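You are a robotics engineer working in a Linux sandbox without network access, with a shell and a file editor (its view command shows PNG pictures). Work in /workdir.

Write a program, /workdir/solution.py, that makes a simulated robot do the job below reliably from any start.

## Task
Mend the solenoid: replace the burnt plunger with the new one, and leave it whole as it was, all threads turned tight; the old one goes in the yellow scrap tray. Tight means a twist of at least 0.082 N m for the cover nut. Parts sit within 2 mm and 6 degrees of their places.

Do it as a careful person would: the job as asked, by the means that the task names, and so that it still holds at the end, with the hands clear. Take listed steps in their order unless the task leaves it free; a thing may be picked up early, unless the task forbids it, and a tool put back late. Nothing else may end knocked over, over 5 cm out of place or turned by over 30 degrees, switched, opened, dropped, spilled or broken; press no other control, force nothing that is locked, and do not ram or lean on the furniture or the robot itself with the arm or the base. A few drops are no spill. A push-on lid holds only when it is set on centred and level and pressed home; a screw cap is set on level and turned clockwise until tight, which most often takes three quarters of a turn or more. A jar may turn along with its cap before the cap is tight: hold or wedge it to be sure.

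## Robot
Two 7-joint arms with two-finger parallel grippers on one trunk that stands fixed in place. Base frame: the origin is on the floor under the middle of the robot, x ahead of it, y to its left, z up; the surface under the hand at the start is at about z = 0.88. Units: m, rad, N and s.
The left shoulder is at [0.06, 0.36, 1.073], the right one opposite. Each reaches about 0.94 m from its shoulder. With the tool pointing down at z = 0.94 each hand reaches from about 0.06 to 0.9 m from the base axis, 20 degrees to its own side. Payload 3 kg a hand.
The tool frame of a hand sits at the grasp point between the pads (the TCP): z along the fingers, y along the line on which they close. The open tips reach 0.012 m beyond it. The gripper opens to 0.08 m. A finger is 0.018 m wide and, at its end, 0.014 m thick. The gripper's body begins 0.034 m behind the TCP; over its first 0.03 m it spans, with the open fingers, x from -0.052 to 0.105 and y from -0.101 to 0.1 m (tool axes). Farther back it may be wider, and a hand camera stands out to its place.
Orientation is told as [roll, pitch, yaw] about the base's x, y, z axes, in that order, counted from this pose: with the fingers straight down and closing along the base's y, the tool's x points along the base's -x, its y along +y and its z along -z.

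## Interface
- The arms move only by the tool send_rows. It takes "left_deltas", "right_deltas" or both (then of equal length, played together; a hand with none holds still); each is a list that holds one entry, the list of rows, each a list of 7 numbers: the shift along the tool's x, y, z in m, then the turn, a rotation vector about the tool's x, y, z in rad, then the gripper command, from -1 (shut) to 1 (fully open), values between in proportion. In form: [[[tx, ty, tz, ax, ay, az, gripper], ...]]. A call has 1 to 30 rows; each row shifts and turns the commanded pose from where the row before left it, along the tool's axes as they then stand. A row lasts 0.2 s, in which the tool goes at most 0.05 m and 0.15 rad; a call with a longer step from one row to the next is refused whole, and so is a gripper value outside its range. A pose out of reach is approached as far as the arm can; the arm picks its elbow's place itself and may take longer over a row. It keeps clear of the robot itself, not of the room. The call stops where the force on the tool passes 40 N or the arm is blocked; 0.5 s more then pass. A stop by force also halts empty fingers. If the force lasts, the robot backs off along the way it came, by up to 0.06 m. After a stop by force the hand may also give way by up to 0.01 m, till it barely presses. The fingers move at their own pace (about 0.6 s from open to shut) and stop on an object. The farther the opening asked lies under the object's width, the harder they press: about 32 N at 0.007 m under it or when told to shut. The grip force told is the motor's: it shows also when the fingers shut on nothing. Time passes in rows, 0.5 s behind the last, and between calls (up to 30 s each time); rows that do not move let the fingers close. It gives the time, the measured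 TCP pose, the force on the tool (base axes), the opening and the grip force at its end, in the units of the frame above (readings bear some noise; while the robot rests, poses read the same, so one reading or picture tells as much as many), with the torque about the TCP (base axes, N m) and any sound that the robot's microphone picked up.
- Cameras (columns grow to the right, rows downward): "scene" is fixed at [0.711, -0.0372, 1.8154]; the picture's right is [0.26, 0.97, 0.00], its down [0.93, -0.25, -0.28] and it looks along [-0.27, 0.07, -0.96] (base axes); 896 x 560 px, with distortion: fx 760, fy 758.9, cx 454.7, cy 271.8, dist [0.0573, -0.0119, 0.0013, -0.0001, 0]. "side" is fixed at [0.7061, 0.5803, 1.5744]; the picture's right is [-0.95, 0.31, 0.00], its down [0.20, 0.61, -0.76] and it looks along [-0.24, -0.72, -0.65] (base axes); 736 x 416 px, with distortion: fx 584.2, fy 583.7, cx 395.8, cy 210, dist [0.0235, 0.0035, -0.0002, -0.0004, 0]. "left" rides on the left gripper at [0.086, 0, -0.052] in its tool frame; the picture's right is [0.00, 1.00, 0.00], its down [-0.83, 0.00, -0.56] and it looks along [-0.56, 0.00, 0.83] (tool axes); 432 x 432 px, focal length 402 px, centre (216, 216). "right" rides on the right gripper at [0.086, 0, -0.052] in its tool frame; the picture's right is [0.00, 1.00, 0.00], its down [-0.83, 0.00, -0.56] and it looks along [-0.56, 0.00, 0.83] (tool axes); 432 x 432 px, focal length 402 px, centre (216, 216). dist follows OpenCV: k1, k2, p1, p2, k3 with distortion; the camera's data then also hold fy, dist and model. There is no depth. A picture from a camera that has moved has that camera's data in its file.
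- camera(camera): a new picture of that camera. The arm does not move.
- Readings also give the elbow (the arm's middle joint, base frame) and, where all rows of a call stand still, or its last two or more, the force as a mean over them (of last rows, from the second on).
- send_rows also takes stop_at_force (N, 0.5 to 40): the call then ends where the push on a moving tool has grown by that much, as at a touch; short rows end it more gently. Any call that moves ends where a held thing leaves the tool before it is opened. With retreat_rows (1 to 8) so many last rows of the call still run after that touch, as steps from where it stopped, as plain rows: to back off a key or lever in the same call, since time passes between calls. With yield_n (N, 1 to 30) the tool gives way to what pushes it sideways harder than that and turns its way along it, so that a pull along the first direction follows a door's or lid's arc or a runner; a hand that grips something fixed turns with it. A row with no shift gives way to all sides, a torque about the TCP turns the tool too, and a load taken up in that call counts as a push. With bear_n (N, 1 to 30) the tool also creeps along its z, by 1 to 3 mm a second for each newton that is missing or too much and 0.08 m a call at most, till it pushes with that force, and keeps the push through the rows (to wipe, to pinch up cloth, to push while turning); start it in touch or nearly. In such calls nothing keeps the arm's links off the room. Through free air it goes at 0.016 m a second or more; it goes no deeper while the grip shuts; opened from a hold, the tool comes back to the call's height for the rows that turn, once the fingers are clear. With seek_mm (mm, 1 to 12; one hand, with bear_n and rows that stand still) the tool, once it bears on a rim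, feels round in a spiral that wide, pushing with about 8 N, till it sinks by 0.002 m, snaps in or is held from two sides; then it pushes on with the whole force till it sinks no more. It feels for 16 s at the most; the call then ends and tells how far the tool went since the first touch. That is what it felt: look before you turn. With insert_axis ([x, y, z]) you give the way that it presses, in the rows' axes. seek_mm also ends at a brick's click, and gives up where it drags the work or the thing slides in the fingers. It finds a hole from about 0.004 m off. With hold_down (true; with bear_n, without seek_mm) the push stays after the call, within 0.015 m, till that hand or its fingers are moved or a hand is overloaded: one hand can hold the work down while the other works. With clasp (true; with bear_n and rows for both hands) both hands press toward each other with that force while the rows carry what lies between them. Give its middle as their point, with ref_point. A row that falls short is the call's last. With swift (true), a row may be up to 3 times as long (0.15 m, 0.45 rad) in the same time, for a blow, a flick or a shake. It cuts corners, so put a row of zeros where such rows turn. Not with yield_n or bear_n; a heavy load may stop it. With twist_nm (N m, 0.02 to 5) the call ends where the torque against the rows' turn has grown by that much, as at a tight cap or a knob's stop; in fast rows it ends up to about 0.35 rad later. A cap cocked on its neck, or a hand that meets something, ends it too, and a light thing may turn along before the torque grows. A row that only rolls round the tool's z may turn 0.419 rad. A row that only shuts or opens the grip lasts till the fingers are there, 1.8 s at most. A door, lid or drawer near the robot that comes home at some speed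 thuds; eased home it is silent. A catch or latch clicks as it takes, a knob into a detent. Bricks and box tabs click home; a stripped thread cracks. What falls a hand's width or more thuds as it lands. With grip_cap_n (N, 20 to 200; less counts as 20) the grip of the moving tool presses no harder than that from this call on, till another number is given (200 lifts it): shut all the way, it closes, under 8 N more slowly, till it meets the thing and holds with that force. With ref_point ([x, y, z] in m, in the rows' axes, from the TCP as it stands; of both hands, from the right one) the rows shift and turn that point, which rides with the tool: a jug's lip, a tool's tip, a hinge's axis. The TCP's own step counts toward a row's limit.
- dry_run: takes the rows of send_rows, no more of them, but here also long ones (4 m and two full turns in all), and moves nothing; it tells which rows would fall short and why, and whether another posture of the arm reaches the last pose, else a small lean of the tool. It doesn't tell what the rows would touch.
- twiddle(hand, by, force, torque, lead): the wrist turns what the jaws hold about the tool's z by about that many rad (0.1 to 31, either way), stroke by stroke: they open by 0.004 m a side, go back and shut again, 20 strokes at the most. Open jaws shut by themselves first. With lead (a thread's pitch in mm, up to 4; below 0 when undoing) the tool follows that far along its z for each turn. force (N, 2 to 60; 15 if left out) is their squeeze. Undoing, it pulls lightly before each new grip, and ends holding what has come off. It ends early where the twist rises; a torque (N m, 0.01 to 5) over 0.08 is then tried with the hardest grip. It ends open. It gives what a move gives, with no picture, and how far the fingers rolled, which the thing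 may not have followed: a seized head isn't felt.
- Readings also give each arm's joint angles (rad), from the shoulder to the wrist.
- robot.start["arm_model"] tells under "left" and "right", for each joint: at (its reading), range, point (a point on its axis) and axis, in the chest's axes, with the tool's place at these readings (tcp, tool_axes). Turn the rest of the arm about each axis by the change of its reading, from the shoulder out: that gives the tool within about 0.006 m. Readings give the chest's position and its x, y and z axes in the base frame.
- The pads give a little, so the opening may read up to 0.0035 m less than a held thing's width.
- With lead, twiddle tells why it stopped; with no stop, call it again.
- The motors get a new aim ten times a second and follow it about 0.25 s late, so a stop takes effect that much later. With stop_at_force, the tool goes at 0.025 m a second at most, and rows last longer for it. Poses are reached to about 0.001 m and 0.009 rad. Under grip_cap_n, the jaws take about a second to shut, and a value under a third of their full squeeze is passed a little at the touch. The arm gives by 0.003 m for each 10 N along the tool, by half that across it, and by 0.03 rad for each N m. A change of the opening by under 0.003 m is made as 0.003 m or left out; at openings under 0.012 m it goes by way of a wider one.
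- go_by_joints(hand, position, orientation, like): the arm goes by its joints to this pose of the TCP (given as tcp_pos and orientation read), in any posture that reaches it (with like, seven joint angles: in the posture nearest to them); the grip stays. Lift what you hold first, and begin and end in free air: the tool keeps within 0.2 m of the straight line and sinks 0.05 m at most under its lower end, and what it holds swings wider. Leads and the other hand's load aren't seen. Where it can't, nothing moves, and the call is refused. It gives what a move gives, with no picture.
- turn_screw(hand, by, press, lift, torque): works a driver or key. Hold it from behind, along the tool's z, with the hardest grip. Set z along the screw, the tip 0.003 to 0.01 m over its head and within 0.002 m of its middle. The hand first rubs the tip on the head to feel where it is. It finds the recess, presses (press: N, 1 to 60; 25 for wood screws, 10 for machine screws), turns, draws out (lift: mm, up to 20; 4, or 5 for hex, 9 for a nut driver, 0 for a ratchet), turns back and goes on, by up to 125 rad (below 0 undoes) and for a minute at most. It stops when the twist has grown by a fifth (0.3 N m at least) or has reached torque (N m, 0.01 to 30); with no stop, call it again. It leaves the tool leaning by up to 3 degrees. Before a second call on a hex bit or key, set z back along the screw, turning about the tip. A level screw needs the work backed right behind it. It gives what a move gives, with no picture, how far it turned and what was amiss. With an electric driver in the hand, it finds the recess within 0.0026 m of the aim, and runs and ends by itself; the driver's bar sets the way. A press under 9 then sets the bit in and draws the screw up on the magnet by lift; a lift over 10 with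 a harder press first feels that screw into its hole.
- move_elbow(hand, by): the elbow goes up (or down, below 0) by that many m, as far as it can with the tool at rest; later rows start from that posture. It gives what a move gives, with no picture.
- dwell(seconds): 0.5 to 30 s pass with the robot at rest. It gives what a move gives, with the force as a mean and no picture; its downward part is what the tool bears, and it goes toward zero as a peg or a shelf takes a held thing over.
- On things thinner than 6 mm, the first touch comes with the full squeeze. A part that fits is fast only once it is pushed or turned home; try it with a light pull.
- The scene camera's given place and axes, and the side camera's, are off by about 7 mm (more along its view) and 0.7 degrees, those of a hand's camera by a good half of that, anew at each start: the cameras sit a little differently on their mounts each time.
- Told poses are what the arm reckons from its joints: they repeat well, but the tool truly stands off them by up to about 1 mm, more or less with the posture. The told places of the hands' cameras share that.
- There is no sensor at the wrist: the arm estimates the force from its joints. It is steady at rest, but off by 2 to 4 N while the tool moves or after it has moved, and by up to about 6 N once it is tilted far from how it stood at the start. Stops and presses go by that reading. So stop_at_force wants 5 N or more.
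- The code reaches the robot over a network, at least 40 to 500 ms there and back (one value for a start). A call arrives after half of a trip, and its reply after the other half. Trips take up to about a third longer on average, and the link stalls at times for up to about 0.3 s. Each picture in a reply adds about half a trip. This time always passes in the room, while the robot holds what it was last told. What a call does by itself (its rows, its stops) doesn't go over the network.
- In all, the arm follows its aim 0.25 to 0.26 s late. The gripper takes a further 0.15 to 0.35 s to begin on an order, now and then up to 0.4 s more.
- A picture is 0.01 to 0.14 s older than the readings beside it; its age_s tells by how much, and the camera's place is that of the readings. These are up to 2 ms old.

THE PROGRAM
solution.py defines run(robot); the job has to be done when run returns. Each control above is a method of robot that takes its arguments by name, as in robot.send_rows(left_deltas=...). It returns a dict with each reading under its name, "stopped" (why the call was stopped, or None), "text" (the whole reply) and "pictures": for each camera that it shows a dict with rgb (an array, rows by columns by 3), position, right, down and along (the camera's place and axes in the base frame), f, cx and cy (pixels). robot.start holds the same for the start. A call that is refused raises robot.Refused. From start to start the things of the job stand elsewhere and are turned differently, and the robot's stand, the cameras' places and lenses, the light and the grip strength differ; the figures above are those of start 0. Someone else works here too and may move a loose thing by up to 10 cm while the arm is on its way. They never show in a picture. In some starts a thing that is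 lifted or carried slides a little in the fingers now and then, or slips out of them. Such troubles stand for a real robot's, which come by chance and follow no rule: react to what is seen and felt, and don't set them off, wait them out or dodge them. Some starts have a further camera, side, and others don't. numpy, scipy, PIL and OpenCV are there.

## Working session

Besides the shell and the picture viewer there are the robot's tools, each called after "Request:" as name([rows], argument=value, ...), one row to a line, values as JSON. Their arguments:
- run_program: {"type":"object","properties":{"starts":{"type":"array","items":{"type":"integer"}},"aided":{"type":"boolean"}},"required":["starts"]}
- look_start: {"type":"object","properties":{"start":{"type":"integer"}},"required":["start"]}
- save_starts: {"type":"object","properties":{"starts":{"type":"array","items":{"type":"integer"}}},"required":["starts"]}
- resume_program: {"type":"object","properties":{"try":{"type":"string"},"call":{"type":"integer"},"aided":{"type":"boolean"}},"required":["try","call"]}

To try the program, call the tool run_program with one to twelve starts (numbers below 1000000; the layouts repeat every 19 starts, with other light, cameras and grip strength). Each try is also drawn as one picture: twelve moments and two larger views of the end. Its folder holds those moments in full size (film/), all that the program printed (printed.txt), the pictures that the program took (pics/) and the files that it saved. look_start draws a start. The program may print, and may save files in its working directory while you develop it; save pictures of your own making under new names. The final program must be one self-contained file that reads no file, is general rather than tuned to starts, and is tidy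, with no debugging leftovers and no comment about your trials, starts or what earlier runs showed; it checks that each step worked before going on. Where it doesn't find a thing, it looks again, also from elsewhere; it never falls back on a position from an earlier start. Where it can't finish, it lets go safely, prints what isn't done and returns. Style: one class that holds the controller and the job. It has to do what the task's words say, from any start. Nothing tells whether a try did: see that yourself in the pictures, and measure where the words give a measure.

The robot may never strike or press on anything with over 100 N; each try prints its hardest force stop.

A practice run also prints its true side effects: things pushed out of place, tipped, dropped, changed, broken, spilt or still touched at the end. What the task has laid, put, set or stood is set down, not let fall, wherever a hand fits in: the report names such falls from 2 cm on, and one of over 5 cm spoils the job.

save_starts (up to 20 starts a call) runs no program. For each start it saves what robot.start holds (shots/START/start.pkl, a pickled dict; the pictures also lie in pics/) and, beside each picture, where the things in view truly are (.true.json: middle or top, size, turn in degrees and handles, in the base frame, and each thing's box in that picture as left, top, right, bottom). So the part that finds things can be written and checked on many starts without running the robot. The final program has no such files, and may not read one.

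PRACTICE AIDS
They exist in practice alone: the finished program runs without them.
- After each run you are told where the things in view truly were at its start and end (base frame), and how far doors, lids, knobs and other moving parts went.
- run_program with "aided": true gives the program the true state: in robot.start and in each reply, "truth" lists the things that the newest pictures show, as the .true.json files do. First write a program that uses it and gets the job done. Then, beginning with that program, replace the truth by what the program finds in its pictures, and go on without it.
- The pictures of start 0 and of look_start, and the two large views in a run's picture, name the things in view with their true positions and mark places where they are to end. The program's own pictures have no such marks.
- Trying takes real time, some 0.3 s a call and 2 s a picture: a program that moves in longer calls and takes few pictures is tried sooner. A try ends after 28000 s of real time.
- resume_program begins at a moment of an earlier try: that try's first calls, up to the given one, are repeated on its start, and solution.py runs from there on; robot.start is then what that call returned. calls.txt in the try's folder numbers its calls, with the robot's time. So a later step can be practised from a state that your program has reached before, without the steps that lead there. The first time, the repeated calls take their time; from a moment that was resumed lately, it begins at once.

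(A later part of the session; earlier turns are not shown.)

```bash
cd /workdir; sed -n 451,900p src/e_job.py; cat dev/hooks.py dev/drop.py build.py
```

```text
                if number:
                    self.draw_clear()
                return action(*arguments)
            except Setback as setback:
                print(f'Trying again: {setback}.')
                self.trace('SETBACK', setback)  # dev
        raise Failure('it went wrong at every try')

    def draw_clear(self):
        """Gets the hand up and empty: it lets go of what is fast, and lays down what it carries."""
        if not self.held and self.readings['left_grip_force'] > 5:
            self.grip(self.readings['left_finger_gap'] + 0.005)
        self.rise(max(self.cruising_height() - self.tool().t[2], 0.0), 0.01)
        if self.held:
            self.lay_down()

    def carried(self):
        return compose(self.tool(), self.held.pose)

    def hand_position(self, foot, yaw, lean):
        """Where the TCP has to be for the held part's foot to be at this place."""
        return foot - tool_axes(yaw, lean) @ self.held.pose.t

    def resting_grasp(self, place, yaw, lean):
        """Where the TCP has to be for the held part to rest with its middle over this place."""
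        pose = compose(frame(np.zeros(3), tool_axes(yaw, lean)), self.held.pose)
        return place - at_height(middle_of(self.held.kind, pose), hull(self.held.kind, pose)[:, 2].min())

    def note_miss(self, item):
        """A part that the fingers twice don't find in its place on the solenoid has to be searched for."""
        item.fitted, item.lost_at = item.fitted and item.lost_at is None, self.tool().t
        raise Setback(f'the fingers missed the {item.kind.name}')

    def close_on(self, item):
        self.grip(SHUT)
        if abs(self.readings['left_finger_gap'] - item.kind.width) > 2.5 * MM:
            self.note_miss(item)

    def take_hold(self, item, pose):
        """Shuts the fingers on the item, which has this pose; they draw it to their middle."""
        self.close_on(item)
        self.held = grasp_outcome(item.kind, pose, *self.attitude())
        self.held.item, self.held.kind, self.held.pose = item, item.kind, relative(self.tool(), pose)
        self.held.pose.t[1] = 0.0
        item.pose, item.fitted, item.lost_at, item.barred = None, False, None, []

    def lower(self, position, yaw, lean=0.0, step=0.005):
        """Goes down there until the hand feels something; gives how far above the place it ended."""
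        for _ in range(3):
            before = self.tool().t[2]
            if self.move(position, yaw, lean, step, stop_at_force=TOUCH) or self.tool().t[2] < position[2] + 0.008:
                break
            if before - self.tool().t[2] < 2 * MM:
                break
        return self.tool().t[2] - position[2]

    def descend_on(self, item, position, yaw, lean, step=0.005):
        if self.lower(position, yaw, lean, step) > 0.003:
            item.barred.append((yaw, lean))
            raise Setback(f'the hand met something on its way to the {item.kind.name}')

    def upright_yaws(self, item):
        start = yaw_of(item.pose) + np.pi if item.kind.period else item.yaw or 0.0
        return start + np.arange(0, TURN, item.kind.period or TURN / 24)

    def is_standing(self, item):
        return tilt_of(item.pose) < 0.01 and item.pose.t[2] < self.table + 0.01

    def is_handy(self, item):
        """Whether the item stands on the table where the upright hand has room to take it."""
        grasp = item.pose.t + item.kind.grip * UP
        return self.is_standing(item) and not item.barred and any(
            self.crowding(grasp, yaw, 0.0, item) < 30 for yaw, _ in self.attitudes(grasp, self.upright_yaws(item), [0.0]))

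    def pick_up(self, item):
        """Takes a handy item from the table, and measures how it sits in the fingers."""
        kind = item.kind

        def plan(pose):
            grasp = at_height(pose.t, self.table + kind.grip)
            liked = self.azimuth(grasp) if item.yaw is None else item.yaw
            return grasp, *self.choose_attitude(grasp, self.upright_yaws(item), liked, item=item)

        grasp, yaw, lean = self.approach(item, plan, kind.width + 0.012)
        self.descend_on(item, grasp + 0.045 * UP, yaw, lean)
        if not self.see(item, self.look()) or apart(item.pose.t, grasp) > 0.004:
            raise Setback(f'the {kind.name} is no longer under the hand')
        yaw += wrap(yaw_of(item.pose) + np.pi - yaw, kind.period) if kind.period else 0.0
        grasp = at_height(item.pose.t, grasp[2])
        self.move(grasp + 0.022 * UP, yaw, lean, 0.01)
        self.descend_on(item, grasp, yaw, lean)
        self.take_hold(item, item.pose)
        self.held.mark = self.held_part(self.look())
        self.trace('held', kind.name, 'by far view', self.held.pose.t * 1e3, 'close', self.held.mark.t * 1e3, self.held.mark.quality, self.readings['left_finger_gap'])  # dev
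        if kind is not NUT and self.held.mark.quality > GOOD_FIT:
            self.held.pose = self.held.mark
        self.rise(0.025, 0.008)

    def pick_up_anyhow(self, item):
        """Takes a part that is toppled, tilted, hemmed in or far off, with the hand leaning as it must."""
        def cost(option):
            outcome, crowding = grasp_outcome(kind, pose, *option), self.crowding(leaning_grasp(kind, pose, *option), *option, item)
            barred = sum(abs(wrap(option[0] - yaw)) < 0.5 and abs(option[1] - lean) < 0.3 for yaw, lean in item.barred)
            return (np.sqrt(crowding) + 12 * barred + 6 * (not outcome.stands) + 100 * (abs(outcome.slant) > 1.65)
                    + (4 if kind is NUT else 40) * outcome.skew ** 2 + outcome.skew + abs(option[1]) + abs(outcome.lean)
                    + 0.2 * abs(option[0] - self.azimuth(pose.t)))

        if item.kind.colour and self.is_standing(item) and not self.see(item, self.look_at(middle_of(item.kind, item.pose), 0.2)):
            self.search(item)
        kind, pose = item.kind, item.pose
        options = self.attitudes(outward(pose, kind.handle * UP), bearing(pose.R[:, 2]) + np.arange(24) * TURN / 24, LEANS)
        if not options or min(map(cost, options)) > 100:
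            raise Failure(f'the {kind.name} lies where the hand cannot take it')
        yaw, lean = min(options, key=cost)
        grasp = leaning_grasp(kind, pose, yaw, lean)
        self.trace('ANYHOW', kind.name, yaw - self.azimuth(grasp), lean, 'crowding', self.crowding(grasp, yaw, lean, item), 'cost', cost((yaw, lean)), vars(grasp_outcome(kind, pose, yaw, lean)))  # dev
        self.travel(grasp, yaw, lean, kind.width + 0.015)
        item.pose, item.lost_at = None, middle_of(kind, pose)
        self.descend_on(item, grasp + 0.015 * UP, yaw, lean)
        self.descend_on(item, grasp, yaw, lean, 0.003)
        self.take_hold(item, pose)
        self.rise(0.025, 0.008)

    def held_part(self, view):
        """How the held part appears to sit in the fingers, if it stands as it did."""
        kind, pose = self.held.kind, self.carried()
        if kind is NUT:
            top, quality = nut_near(view, pose.t + NUT.centre * UP, 0.004)
            fit = frame(top - NUT.centre * UP, pose.R)
        else:
            fit = refine(view, kind.model, pose, standing_slack(kind, 0.001), (8, 4, 3, 2))
            quality = fit.quality
        seen = relative(view.tool, fit)
        seen.quality = quality
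        return seen

    def check_hold(self, view):
        seen = self.held_part(view)
        slide, turn = (seen.t - self.held.mark.t)[::2], yaw_of(relative(self.held.mark, seen))
        self.trace('hold', slide * 1e3, np.degrees(turn), seen.quality, self.readings['left_finger_gap'])  # dev
        if np.linalg.norm(slide) > 1.6 * MM or abs(turn) > 0.03 or seen.quality < 0.5 * self.held.mark.quality:
            raise Setback(f'the {self.held.kind.name} slid in the fingers')

    def touch_down(self, place, yaw, lean):
        """Lowers the held part until it rests at this place; tells whether it got there."""
        position = self.resting_grasp(place, yaw, lean)
        return self.lower(position + 0.016 * UP, yaw, lean) < 0.004 and self.lower(position - 0.006 * UP, yaw, lean, 0.002) < 0.018

    def let_go(self, play):
        width, self.held = self.held.kind.width, None
        self.grip(width + play)
        self.rise(0.05, 0.012)

    def lay_down(self):
        """Sets the held part down on its spot, standing if it can be, and makes sure where it is."""
        held, item = self.held, self.held.item
        self.choose_spot(item)
        self.travel(self.resting_grasp(item.spot.t, item.spot.yaw, held.lean), item.spot.yaw, held.lean)
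        if not self.touch_down(item.spot.t, item.spot.yaw, held.lean):
            self.blocked.append(item.spot)
            raise Setback(f'something is in the way of the {item.kind.name}')
        self.trace('set down', self.held.kind.name, (self.carried().t - item.spot.t) * 1e3, held.stands, held.lean)  # dev
        item.pose, item.yaw = upright(item.spot.t, yaw_of(self.carried())), item.spot.yaw
        self.let_go(0.012)
        if not (held.stands and self.see(item, self.look_at(item.pose.t, 0.2) if held.lean else self.look())):
            self.search(item)

    # ------------------------------------------------------------ at the solenoid

    def on_solenoid(self, height, stud=None):
        return outward(self.solenoid.pose, at_height(np.zeros(2) if stud is None else STUDS[stud] * MM, height))

    def work_yaw(self):
        return self.side + wrap(yaw_of(self.solenoid.pose) - self.side, STROKE)

    def approach_solenoid(self, stud=None, turn=0.0, opening=None):
        """Goes above a stud with the fingers beside the dome, or above the middle with them between the studs."""
        def plan(pose):
            place, yaw = self.on_solenoid(0.095, stud), yaw_of(pose) + np.pi
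            if stud is None:
                liked = self.azimuth(place) if self.solenoid.yaw is None else self.solenoid.yaw
                self.side = self.solenoid.yaw = self.choose_attitude(place, yaw + np.arange(3) * TURN / 3, liked)[0]
            else:
                yaw += stud * TURN / 3
                self.side = self.choose_attitude(place, [yaw, yaw + np.pi], yaw, swing=STROKE / 2)[0]
            return place, self.side + turn, 0.0

        self.move(at_height(self.approach(self.solenoid, plan, opening)[0], self.cruising_height()), self.side + turn)

    def watch_solenoid(self):
        """Follows the solenoid's small shifts from close by."""
        view, before = self.look(), self.solenoid.pose
        if not self.see(self.solenoid, view) or apart(self.solenoid.pose.t, before.t) > 0.006:
            raise Setback('the solenoid is not where it was')
        return view

    def reach_into(self, height, opening, stud=None, turn=0.0):
        """Brings the open fingers down round a part of the solenoid; gives how far above that height they stopped."""
        self.approach_solenoid(stud, turn, opening)
        self.lower(self.on_solenoid(0.125, stud), self.work_yaw() + turn)
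        self.watch_solenoid()
        self.move(self.on_solenoid(0.112, stud), self.work_yaw() + turn, step=0.01)
        return self.lower(self.on_solenoid(height, stud), self.work_yaw() + turn, step=0.003)

    def take_out(self, item):
        """Lifts a part off the solenoid."""
        kind = item.kind
        if kind is NUT:
            self.unscrew(item)
            pose = upright(self.on_solenoid(kind.home, item.stud), self.attitude()[0])
        else:
            short = self.reach_into(kind.take, kind.opening)
            self.trace('take out', item.kind.name, short * 1e3)  # dev
            pose = upright(self.on_solenoid(kind.home + max(short - 0.003, 0.0)), yaw_of(self.solenoid.pose))
        self.take_hold(item, pose)
        if not self.rise(kind.mouth - kind.home + 0.004, 0.004, stop_at_force=12):
            self.held, item.fitted = None, True
            raise Setback(f'the {kind.name} is caught')
        if item is self.cover:
            self.solenoid.kind = OPEN

    def seat(self, view, stud):
        """Where the held part has to go, by the studs: the seal and the cover have some play on them."""
        closed = self.solenoid.kind is CLOSED
        model = (unmeasured(SEAL_MODEL + (cover_model(77, False) if closed else []))
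                 + stud_model(80 if closed else 77, [stud] if closed else range(3)))
        slack = np.array([0.5 * MM, 0.5 * MM, 1e-5, 1e-5, 1e-5, 1e-5 if closed else 0.012])
        fit = refine(view, model, self.solenoid.pose, slack, (4, 3, 2), self.hidden())
        self.trace('studs', (fit.t - self.solenoid.pose.t) @ view.tool.R * 1e3, np.degrees(yaw_of(relative(self.solenoid.pose, fit))), len(fit.matches[0]))  # dev
        return upright(outward(fit, at_height(np.zeros(2) if stud is None else STUDS[stud] * MM, 0.0)), yaw_of(fit))

    def insert(self, turn=0.0):
        """Slips the held part into its place with light, straight tries round the spot where it ought to enter."""
        kind, stud = self.held.kind, self.held.item.stud
        self.approach_solenoid(stud, turn)
        yaw = self.work_yaw() + turn
        goal = max(kind.home - 0.003, ABOVE_SEAL - self.held.pose.t[2])
        for number, probe in enumerate(PROBES):
            if number % 4 == 0:
                self.move(self.hand_position(self.on_solenoid(0.108, stud), yaw, 0.0), yaw, step=0.015)
                view = self.watch_solenoid()
                self.check_hold(view)
                seat = self.seat(view, stud)
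                if kind is COVER:
                    yaw = self.attitude()[0] + wrap(yaw_of(seat) - yaw_of(self.carried()), kind.period)
            aim = seat.t + upright(seat.t, yaw).R @ at_height(probe, 0.0) * (0.7 * MM if kind is NUT else 1.2 * MM)
            for height in (0.007, 0.004, 0.002):
                self.lower(self.hand_position(aim + (kind.mouth + height) * UP, yaw, 0.0), yaw)
            off = (self.carried().t - seat.t) @ self.tool().R * 1e3  # dev
            self.lower(self.hand_position(aim + goal * UP, yaw, 0.0), yaw, step=0.0015)
            self.trace('PECK', kind.name, number, off[:2], 'z', round((self.carried().t[2] - seat.t[2]) * 1e3, 1))  # dev
            if self.carried().t[2] < seat.t[2] + max(goal, kind.home) + 0.003:
                return
            self.rise(0.004)
        raise Setback(f'the {kind.name} does not go in')

    def put_in(self, item):
        """Fits the new plunger, the shield or the cover."""
        self.fetch(item)
        self.insert()
        item.fitted = True
        self.let_go(0.007)
        self.solenoid.kind = CLOSED if item is self.cover else OPEN
        if not self.is_home(item):
            raise Setback(f'the {item.kind.name} does not sit in its place')

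    def set_aside(self, item):
        """Sees to it that the item is off the solenoid, in a known place."""
        if item.fitted:
            self.take_out(item)
            self.lay_down()
        elif not item.pose:
            self.search(item)
        if item.pose.t[2] > self.table + 0.04:
            self.pick_up_anyhow(item)
            self.lay_down()

    def fetch(self, item):
        """Picks the item up with the hand upright; one that cannot be taken so is first set down anew."""
        for _ in range(TRIES):
            self.set_aside(item)
            if item.kind is not BURNT and self.is_handy(item):
                return self.pick_up(item)
            self.pick_up_anyhow(item)
            if item.kind is BURNT and self.held.stands and not self.held.lean:
                return
            self.lay_down()
        raise Failure(f'the {item.kind.name} cannot be stood up within reach')

    def is_home(self, item):
        view = self.watch_solenoid()
        home = upright(self.on_solenoid(item.kind.home), yaw_of(self.solenoid.pose))
        around = [Record(**{**vars(solid), 'z': solid.z - item.kind.home}) for solid in unmeasured(OPEN.model)]
        fit = refine(view, item.kind.model + around, home, standing_slack(item.kind), (8, 4, 3, 2))
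        self.trace('home', item.kind.name, (fit.t - home.t) * 1e3, fit.quality)  # dev
        return fit.quality > 0.3 and np.linalg.norm(fit.t - home.t) < 2.5 * MM

    # ------------------------------------------------------------ the nuts

    def grip_height(self, nut):
        return NUT.home + NUT.grip + (np.clip(nut.raised, 0, THREAD_STROKES) - THREAD_STROKES) * PITCH / 6

    def reach_round(self, nut, turn):
        if self.reach_into(self.grip_height(nut), NUT.opening, nut.stud, turn) > 0.003:
            self.note_miss(nut)

    def centre_on(self, nut, way):
        self.move(self.on_solenoid(self.grip_height(nut), nut.stud), self.work_yaw() + way * STROKE / 2, step=0.01)

    def strokes(self, nut, count, way):
        """Turns the nut clockwise (way 1) or back (-1); the loose solenoid creeps, so the hand centres itself often."""
        roll = (0, 0, way * STROKE / 3)
        stroke = [row(SHUT)] + 3 * [row(SHUT, turn=roll)] + [row(NUT.opening)] + 3 * [row(NUT.opening, turn=np.negative(roll))]
        for done in range(0, count, 7):
            self.centre_on(nut, way)
            nut.raised -= way * min(count - done, 7)
            self.send(min(count - done, 7) * stroke)
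            self.watch_solenoid()

    def is_loose(self, nut, way):
        """Pulls lightly on the nut: the hand rises only if it comes along."""
        self.centre_on(nut, way)
        self.close_on(nut)
        before = self.tool().t[2]
        self.rise(2 * MM)
        self.send([row(SHUT)])
        self.trace('pull', (self.tool().t[2] - before) * 1e3, self.readings['left_finger_gap'])  # dev
        loose = self.tool().t[2] - before > 0.6 * MM
        self.send([row(SHUT, (0, 0, 2 * MM)), row(NUT.opening)])
        return loose

    def unscrew(self, nut):
        self.reach_round(nut, -STROKE / 2 if nut.raised else 0.0)
        if not nut.raised:
            nut.raised = 1
            self.send([row(SHUT)] + 3 * [row(SHUT, turn=(0, 0, -STROKE / 6))] + [row(NUT.opening)])
        self.strokes(nut, THREAD_STROKES + 2 - nut.raised, -1)
        for _ in range(TRIES):
            if self.is_loose(nut, -1):
                return
            self.strokes(nut, 3, -1)
        raise Setback('the nut does not come off')

    def start_nut(self, nut):
        """Sets the nut on its stud and turns it until the thread holds it."""
        self.fetch(nut)
        self.insert(STROKE / 2)
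        self.held, self.opening, nut.fitted, nut.raised = None, NUT.opening, True, THREAD_STROKES - 1
        self.send([row(SHUT, (0, 0, 0.5 * MM))] + 8 * [row(SHUT, turn=(0, 0, STROKE / 8))] + [row(NUT.opening)])
        self.strokes(nut, 7, 1)
        if self.is_loose(nut, 1):
            nut.raised = THREAD_STROKES + 2
            raise Setback('the nut has not taken the thread')

    def twist(self, angle, torque):
        """Turns the nut on by up to this angle; tells whether the torque was reached."""
        self.grip(SHUT)
        self.readings = self.robot.twiddle(hand='left', by=angle, force=30, torque=torque, lead=PITCH / MM)
        self.opening = NUT.opening
        self.trace('twist', torque, round(np.degrees(self.attitude()[0] - self.work_yaw()), 1), self.readings['text'].split('chest axes')[1].split('\n')[1:])  # dev
        return 'rose to the torque' in self.readings['text']

    def is_tight(self):
        """Gives a snug nut its last twist. A weak grip rides up on its corners before that torque is reached."""
        if self.twist(0.3, TIGHT):
            return True
        self.grip(SHUT)
        gap = self.readings['left_finger_gap']
        self.trace('gap', gap)  # dev
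        self.grip(NUT.opening)
        return gap > NUT.width + 0.45 * MM

    def screw_on(self, nut):
        if nut.fitted and nut.raised < THREAD_STROKES:
            self.reach_round(nut, STROKE / 2)
        else:
            self.start_nut(nut)
        self.strokes(nut, nut.raised - 2, 1)
        for _ in range(TRIES):
            self.centre_on(nut, 1)
            if self.twist(STROKE, SNUG) and self.is_tight():
                self.rise(0.03, 0.01)
                self.look()  # dev
                return
            nut.raised -= 1
            self.watch_solenoid()
        raise Setback('the nut does not draw tight')

    # ------------------------------------------------------------ the job

    def is_over_tray(self, view):
        """Whether the tray's yellow shows on both sides of the held part's foot and before it."""
        around = 0.018 * heading(self.attitude()[0] + np.pi + np.linspace(-1.4, 1.4, 15))
        share = sample(colour_maps(view, 'yellow')[0], project(view, self.carried().t + at_height(around, 0.0))[None]).mean()
        self.trace('over tray', share)  # dev
        return share > 0.7

    def scrap_plunger(self):
        def plan(pose):
            place = pose.t + STEP_UP * UP - 0.015 * at_height(heading(self.azimuth(pose.t)), 0.0)
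            liked = self.azimuth(place)
            return place, *self.choose_attitude(place + BURNT.grip * UP, liked + np.arange(-3, 4) * 0.3, liked, (0.0, -0.1, -0.2))

        (self.take_out if self.burnt.fitted else self.fetch)(self.burnt)
        for _ in range(TRIES):
            place, yaw, lean = self.approach(self.tray, plan)
            self.travel(self.resting_grasp(place, yaw, lean), yaw, lean)
            if self.touch_down(place, yaw, lean) and self.is_over_tray(self.look()):
                break
        else:
            raise Setback('the plunger does not get down into the tray')
        self.burnt.pose = self.carried()
        self.let_go(0.012)
        self.look()  # dev

    def steps(self):
        return ([('find the parts', self.prepare)]
                + [(f'take off cover nut {nut.stud + 1}', self.set_aside, nut) for nut in self.nuts]
                + [(f'take off the {item.kind.name}', self.set_aside, item) for item in (self.cover, self.shield)]
                + [('put the burnt plunger in the scrap tray', self.scrap_plunger)]
                + [(f'fit the {item.kind.name}', self.put_in, item) for item in (self.new, self.shield, self.cover)]
                + [(f'screw on cover nut {nut.stud + 1}', self.screw_on, nut) for nut in self.nuts])

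    def mend(self):
        steps = self.steps()
        try:
            while steps:
                self.trace('STEP', steps[0][0])  # dev
                self.attempt(*steps[0][1:])
                steps.pop(0)
            print('The solenoid is mended.')
        except (Failure, self.robot.Refused) as reason:
            print(f'Giving up: {reason}. Not done: ' + '; '.join(step[0] for step in steps) + '.')
            self.trace('FAIL', reason)  # dev
        try:
            self.attempt(self.leave)
        except (Failure, self.robot.Refused) as reason:
            print(f'The hand stays where it is: {reason}.')

    def leave(self):
        self.draw_clear()
        self.park()


def run(robot):
    SolenoidRepair(robot).mend()


import pickle, traceback
np.set_printoptions(precision=2, suppress=True, linewidth=200)
class Spy:
    def __init__(s, robot): s.r = robot; s.start = robot.start; s.Refused = robot.Refused; s.log = []; s.last = robot.start; s.owner = None; s.n = 0; s.tag = ''; s.out = open('trace.txt', 'w')
    def __getattr__(s, name):
        def call(**kw):
            o = getattr(s.r, name)(**kw); s.n += 1
            if 'left_tcp_pos' in o: s.last = o
            for l in o['text'].split('\n'):
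                if 'ound' in l and 'round' not in l: s.say('SOUND', l[:120])
            if o.get('stopped') and 'as much as' not in o['stopped'] and name != 'twiddle': s.say('STOP', o['stopped'][:130])
            if o.get('stopped') and 'as much as' in o['stopped'] and kw.get('stop_at_force') and o['left_tcp_pos'][2] > 0.985: s.say('TOUCH', o['left_tcp_pos'], o['left_contact_force'])
            if name == 'camera':
                c = kw['camera']; pic = dict(o['pictures'][c]); pic['rgb'] = cv2.imencode('.png', pic['rgb'])[1]
                s.log.append(dict(tag=s.tag, cam=c, pic=pic, truth=o.get('truth'), call=s.n, mount=(s.owner.mount.t, s.owner.mount.R), read={k: v for k, v in s.last.items() if k not in ('pictures', 'text', 'truth', 'arm_model')}))
            return o
        return call
    def say(s, *a): print('%4.0f c%d p%d' % (s.last['time'], s.n, len(s.log) - 1), *[round(x, 4) if isinstance(x, float) else x for x in a], file=s.out, flush=True)
class Dev(SolenoidRepair):
    def trace(s, *a):
        if a[0] == 'STEP': s.robot.tag = a[1]
        s.robot.say(*[float(x) if isinstance(x, np.floating) else x for x in a])
def run(robot):
    spy = Spy(robot); job = spy.owner = Dev(spy)
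    try: job.mend()
    finally:
        m = job.map
        pickle.dump(spy.log, open('log.pkl', 'wb'))
        pickle.dump(dict(map=m and dict(corner=m.corner, room=np.float16(m.room), heights=np.float16(m.heights)), table=job.table, spots=[(i.kind.name, i.spot.t, i.spot.yaw) for i in (job.cover, job.shield, job.new, *job.nuts) if i.spot]), open('state.pkl', 'wb'))

# forced drops: each carry lets go once with some chance, somewhere on the way
class Drop(Dev):
    def __init__(s, robot):
        super().__init__(robot)
        s.rng = np.random.default_rng(int(abs(robot.start['left_tcp_pos'][0]) * 1e6) + SEED); s.dropped = set(); s.travelling = False
    def travel(s, *a, **k):
        s.travelling = True
        try: super().travel(*a, **k)
        finally: s.travelling = False
    def send(s, rows, **o):
        if s.held and s.travelling and len(rows) >= 4 and not o and np.abs(np.array(rows)[:, :2]).sum() > 0.05 and s.robot.tag not in s.dropped:
            s.dropped.add(s.robot.tag)
            if s.rng.random() < CHANCE.get(s.held.kind.name, 0.5):
                n = int(s.rng.integers(0, len(rows) - 1)); wide = row(s.held.kind.width + 0.008)[6]
                cut = [r[:6] + [wide if i >= n else r[6]] for i, r in enumerate((rows + 3 * [row(0)])[:n + 3])]
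                for i in range(0, len(cut), 30): s.readings = s.robot.send_rows(left_deltas=[cut[i:i + 30]])
                s.readings = s.robot.send_rows(left_deltas=[[row(0)]])
                s.trace('DROPPED', s.held.kind.name, n, len(rows), 'from centre', apart(s.tool().t, s.solenoid.pose.t))
                s.note_slip()
        return super().send(rows, **o)
Dev = Drop
SEED, CHANCE = 1, {'cover nut': 0.4, 'cover': 0.5, 'arc shield': 0.5, 'new plunger': 0.7, 'burnt plunger': 0.7}
import sys,glob,re
src=''.join(open(f).read() for f in sorted(glob.glob('/workdir/src/*.py')))
if len(sys.argv)>1 and sys.argv[1]=='final':
    src=''.join(l for l in src.splitlines(True) if not l.rstrip().endswith('# dev'))
else:
    src+=open('/workdir/dev/hooks.py').read()+''.join(open(f).read() for f in sys.argv[1:])
open('/workdir/solution.py','w').write(src); compile(src,'solution.py','exec'); print(src.count('\n'),'lines')
```

```bash
cd /workdir; for n in 0 1 11 12; do echo "=== $n"; grep -E "DROPPED|SEARCH|examine|ANYHOW|TOUCH|SETBACK|FAIL|STEP|changes" runs/019_start$n/trace.txt | cut -c1-230; done
```

```text
=== 0
   0 c0 p-1 STEP find the parts
  72 c52 p19 STEP take off cover nut 1
 233 c97 p28 STEP take off cover nut 2
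 393 c143 p37 STEP take off cover nut 3
 551 c189 p46 STEP take off the cover
 572 c202 p48 DROPPED cover 3 14 from centre 0.0535
 572 c202 p48 SETBACK the cover slipped out of the fingers
 574 c204 p48 SEARCH cover
 588 c214 p52 examine [0.55 0.14 0.88] [554.62 144.04 889.61] 0.0361 0.9583 True
 588 c214 p52 STEP take off the arc shield
 610 c226 p54 DROPPED arc shield 2 18 from centre 0.0408
 610 c226 p54 SETBACK the arc shield slipped out of the fingers
 613 c228 p54 SEARCH arc shield
 628 c237 p58 examine [0.72 0.08 0.88] [696.21 105.74 970.48] 0.9896 3.7598 True
 628 c237 p58 ANYHOW arc shield -2.6122 0.45 crowding 30 cost 7.298 {'slant': np.float64(1.439633874128825), 'skew': np.float64(1.3871011883976948e-17), 'stands': np.True_, 'lean': np.float64(0.85)}
 643 c242 p58 SETBACK the fingers missed the arc shield
 647 c244 p58 SEARCH arc shield
 665 c253 p62 examine [0.71 0.09 0.88] [685.77 103.63 970.42] 0.4216 3.8242 True
 665 c253 p62 ANYHOW arc shield -0.7527 0.2 crowding 30 cost 6.0504 {'slant': np.float64(-0.22156855152672694), 'skew': np.float64(6.929500331676995e-17), 'stands': np.True_, 'lean': np.float64(-0.22156855152672694)}
 678 c257 p62 TOUCH [0.6863, 0.102, 0.9869] [0.2, 0.6, 0.7]
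 678 c257 p62 SETBACK the hand met something on its way to the arc shield
 680 c258 p62 SEARCH arc shield
 695 c267 p66 examine [0.72 0.09 0.88] [686.24 103.08 971.75] 0.3747 4.111 True
 695 c267 p66 ANYHOW arc shield 1.7458 -0.3 crowding 20 cost 6.6426 {'slant': np.float64(0.02825578237292481), 'skew': np.float64(0.1829904388204392), 'stands': np.True_, 'lean': 0.0}
 733 c281 p67 STEP put the burnt plunger in the scrap tray
 759 c294 p69 DROPPED burnt plunger 8 13 from centre 0.2113
 759 c294 p69 SETBACK the burnt plunger slipped out of the fingers
 761 c296 p69 SEARCH burnt plunger
 775 c305 p72 examine [ 0.53 -0.06  0.88] [516.7 -55.8 895.8] 1.3885 0.2674 True
 775 c305 p72 ANYHOW burnt plunger -0.1633 0.45 crowding 50 cost 14.0067 {'slant': np.float64(-0.9384619012506961), 'skew': np.float64(1.129995879054307e-16), 'stands': np.False_, 'lean': 0.45}
 794 c309 p72 SETBACK the hand met something on its way to the burnt plunger
 797 c310 p72 SEARCH burnt plunger
 808 c317 p75 examine [ 0.52 -0.06  0.88] [498.85 -37.   896.75] 1.3081 0.4 True
 808 c317 p75 ANYHOW burnt plunger -2.9239 0.85 crowding 16 cost 5.8966 {'slant': np.float64(-0.4580884892585697), 'skew': np.float64(6.694330621788841e-17), 'stands': np.True_, 'lean': np.float64(-0.4580884892585697)}
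 834 c324 p75 SETBACK the burnt plunger slipped out of the fingers
 839 c326 p75 SEARCH burnt plunger
 850 c333 p78 examine [ 0.48 -0.03  0.88] [488.7  -47.8  895.45] 1.2768 0.3055 True
 850 c333 p78 ANYHOW burnt plunger -2.7091 0.85 crowding 3 cost 3.5579 {'slant': np.float64(-0.42681139917590105), 'skew': np.float64(6.221020663111172e-16), 'stands': np.True_, 'lean': np.float64(-0.42681139917590105)}
 906 c351 p79 SEARCH burnt plunger
 924 c363 p82 examine [0.66 0.26 0.88] [655.16 260.05 910.35] 0.0463 0.409 True
 924 c363 p82 ANYHOW burnt plunger 0.1664 0.0 crowding 0 cost 0.0333 {'slant': np.float64(0.0), 'skew': np.float64(0.0), 'stands': np.True_, 'lean': 0.0}
 965 c381 p86 STEP fit the new plunger
 987 c396 p90 DROPPED new plunger 0 17 from centre 0.1077
 987 c396 p90 SETBACK the new plunger slipped out of the fingers
 990 c398 p90 SEARCH new plunger
1002 c406 p94 examine [0.54 0.07 0.88] [561.54  57.23 897.95] 1.25 0.2577 True
1002 c406 p94 ANYHOW new plunger -2.9575 0.2 crowding 95 cost 19.3985 {'slant': np.float64(1.4395053988125284), 'skew': np.float64(0.24561720008983579), 'stands': np.False_, 'lean': 0.2}
1026 c411 p94 SETBACK the fingers missed the new plunger
1031 c413 p94 SEARCH new plunger
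1047 c421 p98 examine [0.54 0.07 0.88] [557.78  55.43 902.1 ] 1.2218 0.2614 True
1047 c421 p98 ANYHOW new plunger -2.9841 0.2 crowding 72 cost 18.0934 {'slant': np.float64(1.4104932755137156), 'skew': np.float64(0.24321493981250983), 'stands': np.False_, 'lean': 0.2}
1071 c426 p98 SETBACK the fingers missed the new plunger
1076 c428 p98 SEARCH new plunger
1092 c436 p102 examine [0.54 0.07 0.88] [555.38  55.35 904.1 ] 1.2367 0.2358 True
1092 c436 p102 ANYHOW new plunger 0.1358 -0.3 crowding 67 cost 17.446 {'slant': np.float64(-1.5258133445224737), 'skew': np.float64(0.24450813852602163), 'stands': np.False_, 'lean': -0.3}
1109 c440 p102 SETBACK the fingers missed the new plunger
1114 c442 p102 SEARCH new plunger
1126 c450 p106 examine [0.54 0.07 0.88] [557.07  54.35 897.35] 1.2087 0.2484 True
1126 c450 p106 ANYHOW new plunger 0.1239 -0.45 crowding 75 cost 18.1677 {'slant': np.float64(-1.6470149677877148), 'skew': np.float64(0.24203167471794831), 'stands': np.False_, 'lean': -0.45}
1144 c454 p106 SETBACK the fingers missed the new plunger
1149 c456 p106 SEARCH new plunger
1161 c464 p110 examine [0.54 0.07 0.88] [553.35  50.19 898.4 ] 1.2528 0.2358 True
1161 c464 p110 ANYHOW new plunger -3.016 0.2 crowding 88 cost 19.05 {'slant': np.float64(1.4423683553729472), 'skew': np.float64(0.24584351726216655), 'stands': np.False_, 'lean': 0.2}
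1184 c469 p110 SETBACK the fingers missed the new plunger
1189 c471 p110 SEARCH new plunger
1205 c479 p114 examine [0.54 0.07 0.88] [554.55  51.9  899.  ] 1.2203 0.2405 True
1205 c479 p114 ANYHOW new plunger 0.1172 -0.3 crowding 80 cost 18.1717 {'slant': np.float64(-1.5089652718407798), 'skew': np.float64(0.24308293576517384), 'stands': np.False_, 'lean': -0.3}
1223 c483 p114 SETBACK the fingers missed the new plunger
1228 c485 p114 SEARCH new plunger
1240 c493 p118 examine [0.54 0.07 0.88] [554.41  53.66 902.9 ] 1.2379 0.2279 True
1240 c493 p118 ANYHOW new plunger -2.9889 0.2 crowding 51 cost 16.7791 {'slant': np.float64(1.42699907843076), 'skew': np.float64(0.24460592887370164), 'stands': np.False_, 'lean': 0.2}
1262 c498 p118 SETBACK the fingers missed the new plunger
1262 c498 p118 FAIL it went wrong at every try
=== 1
   0 c0 p-1 STEP find the parts
  82 c50 p18 STEP take off cover nut 1
 238 c91 p26 DROPPED cover nut 9 14 from centre 0.1607
 238 c91 p26 SETBACK the cover nut slipped out of the fingers
 242 c93 p26 SEARCH cover nut
 255 c101 p29 examine [0.7  0.17 0.88] [685.75 165.65 885.39] 0.0882 0.502 True
 255 c101 p29 STEP take off cover nut 2
 420 c146 p38 STEP take off cover nut 3
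 588 c192 p47 STEP take off the cover
 624 c209 p50 STEP take off the arc shield
 647 c222 p52 DROPPED arc shield 0 7 from centre 0.0915
 647 c222 p52 SETBACK the arc shield slipped out of the fingers
 650 c224 p52 SEARCH arc shield
 667 c232 p56 examine [0.63 0.04 0.88] [590.    83.46 958.47] 2.8717 3.3517 True
 667 c232 p56 FAIL the arc shield lies where the hand cannot take it
=== 11
   0 c0 p-1 STEP find the parts
  59 c48 p17 STEP take off cover nut 1
 210 c93 p26 STEP take off cover nut 2
 358 c139 p35 STEP take off cover nut 3
 496 c181 p43 DROPPED cover nut 5 7 from centre 0.2164
 496 c181 p43 SETBACK the cover nut slipped out of the fingers
 499 c183 p43 SEARCH cover nut
 513 c194 p46 examine [0.49 0.34 0.88] [500.8  362.3  889.71] 1.5708 0.1645 False
 518 c197 p47 changes [[0.51 0.3 ]]
 533 c208 p50 examine [0.51 0.3  0.88] [505.13 300.22 885.56] 1.5697 0.4048 True
 533 c208 p50 STEP take off the cover
 566 c225 p53 STEP take off the arc shield
 586 c238 p55 DROPPED arc shield 2 4 from centre 0.1439
 586 c238 p55 SETBACK the arc shield slipped out of the fingers
 588 c240 p55 SEARCH arc shield
 606 c253 p59 examine [0.58 0.22 0.88] [579.68 219.31 888.95] 0.02 0.9653 True
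 606 c253 p59 STEP put the burnt plunger in the scrap tray
 642 c275 p65 STEP fit the new plunger
 683 c300 p72 STEP fit the arc shield
 702 c313 p75 DROPPED arc shield 3 6 from centre 0.0008
 702 c313 p75 SETBACK the arc shield slipped out of the fingers
 713 c323 p77 SETBACK the fingers missed the arc shield
 717 c325 p77 SEARCH arc shield
 733 c338 p81 examine [0.57 0.25 0.88] [575.02 255.48 889.2 ] 0.0214 0.9651 True
 766 c361 p87 STEP fit the cover
 793 c381 p92 TOUCH [0.4972, 0.1211, 0.9909] [0.6, -2.1, -2.8]
 799 c385 p93 STEP screw on cover nut 1
 984 c446 p106 STEP screw on cover nut 2
1170 c507 p119 STEP screw on cover nut 3
1170 c507 p119 ANYHOW cover nut -1.0008 -0.15 crowding 0 cost 1.1979 {'slant': np.float64(1.41965606714), 'skew': np.float64(3.1918445165877356e-17), 'stands': np.True_, 'lean': np.float64(0.85)}
1185 c513 p119 FAIL there is no room on the table for the cover nut
=== 12
   0 c0 p-1 STEP find the parts
  60 c52 p17 STEP take off cover nut 1
 202 c93 p25 DROPPED cover nut 14 27 from centre 0.1236
 202 c93 p25 SETBACK the cover nut slipped out of the fingers
 204 c95 p25 SEARCH cover nut
 217 c106 p28 examine [0.66 0.38 0.88] [658.2  369.95 884.32] 0.0809 0.5079 True
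 217 c106 p28 STEP take off cover nut 2
 368 c152 p37 STEP take off cover nut 3
 520 c198 p46 STEP take off the cover
 534 c208 p48 SETBACK the cover slipped out of the fingers
 551 c221 p50 DROPPED cover 2 6 from centre 0.1172
 551 c221 p50 SETBACK the cover slipped out of the fingers
 554 c223 p50 SEARCH cover
 570 c236 p54 examine [0.65 0.42 0.88] [648.32 418.58 888.23] 3.1339 0.9617 True
 570 c236 p54 STEP take off the arc shield
 593 c249 p56 DROPPED arc shield 0 4 from centre 0.1082
 593 c249 p56 SETBACK the arc shield slipped out of the fingers
 595 c251 p56 SEARCH arc shield
 623 c268 p62 examine [0.57 0.37 0.88] [525.8  334.3  889.22] 0.0 0.0 False
 627 c271 p63 changes [[0.61 0.42] [0.62 0.45] [0.64 0.37] [0.68 0.38]]
 642 c282 p66 examine [0.61 0.42 0.88] [570.78 380.63 889.22] 0.0 0.0 False
 660 c294 p69 examine [0.64 0.37 0.88] [596.3  334.33 889.22] 0.0 0.0 False
 678 c306 p72 examine [0.62 0.45 0.88] [577.81 405.58 889.22] 0.0 0.0 False
 696 c318 p75 examine [0.68 0.38 0.88] [639.8  341.83 889.22] 0.0 0.0 False
 701 c321 p76 changes [[0.61 0.41] [0.64 0.38] [0.68 0.39]]
 703 c323 p77 changes [[0.64 0.38] [0.68 0.39]]
 704 c325 p78 changes [[0.63 0.47] [0.64 0.37] [0.68 0.38]]
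 719 c336 p81 examine [0.63 0.47 0.88] [588.82 427.4  889.22] 0.0 0.0 False
 723 c339 p82 changes [[0.62 0.44]]
 726 c341 p83 changes [[0.64 0.38]]
 727 c343 p84 changes []
 731 c345 p85 changes [[0.62 0.45] [0.67 0.46]]
 747 c356 p88 examine [0.67 0.46 0.88] [626.38 416.9  889.22] 0.0 0.0 False
 753 c359 p89 changes []
 756 c361 p90 changes []
 757 c363 p91 changes []
 772 c374 p94 examine [0.58 0.32 0.88] [543.   283.85 888.96] 0.0 0.0 False
 788 c386 p97 examine [0.55 0.29 0.88] [505.69 254.09 888.96] 0.0 0.0 False
 807 c398 p100 examine [0.63 0.31 0.88] [589.53 273.23 888.96] 0.0 0.0 False
 823 c409 p103 examine [0.55 0.25 0.88] [505.69 206.37 888.96] 0.0 0.0 False
 842 c421 p106 examine [0.65 0.27 0.88] [610.24 230.23 888.96] 0.0 0.0 False
 859 c430 p109 examine [0.58 0.22 0.88] [543.   176.61 888.96] 0.0 0.0 False
 879 c439 p112 examine [0.63 0.23 0.88] [589.53 187.23 888.96] 0.0 0.0 False
 892 c445 p115 examine [ 0.6  -0.1   0.88] [ 558.55 -135.05  889.22] 0.0 0.0 False
 903 c451 p118 examine [ 0.61 -0.05  0.88] [568.72 -92.24 889.22] 0.0 0.0 False
 932 c470 p125 examine [0.45 0.33 0.88] [405.43 286.52 889.22] 0.0 0.0 False
 962 c495 p137 FAIL the arc shield is nowhere to be seen
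```

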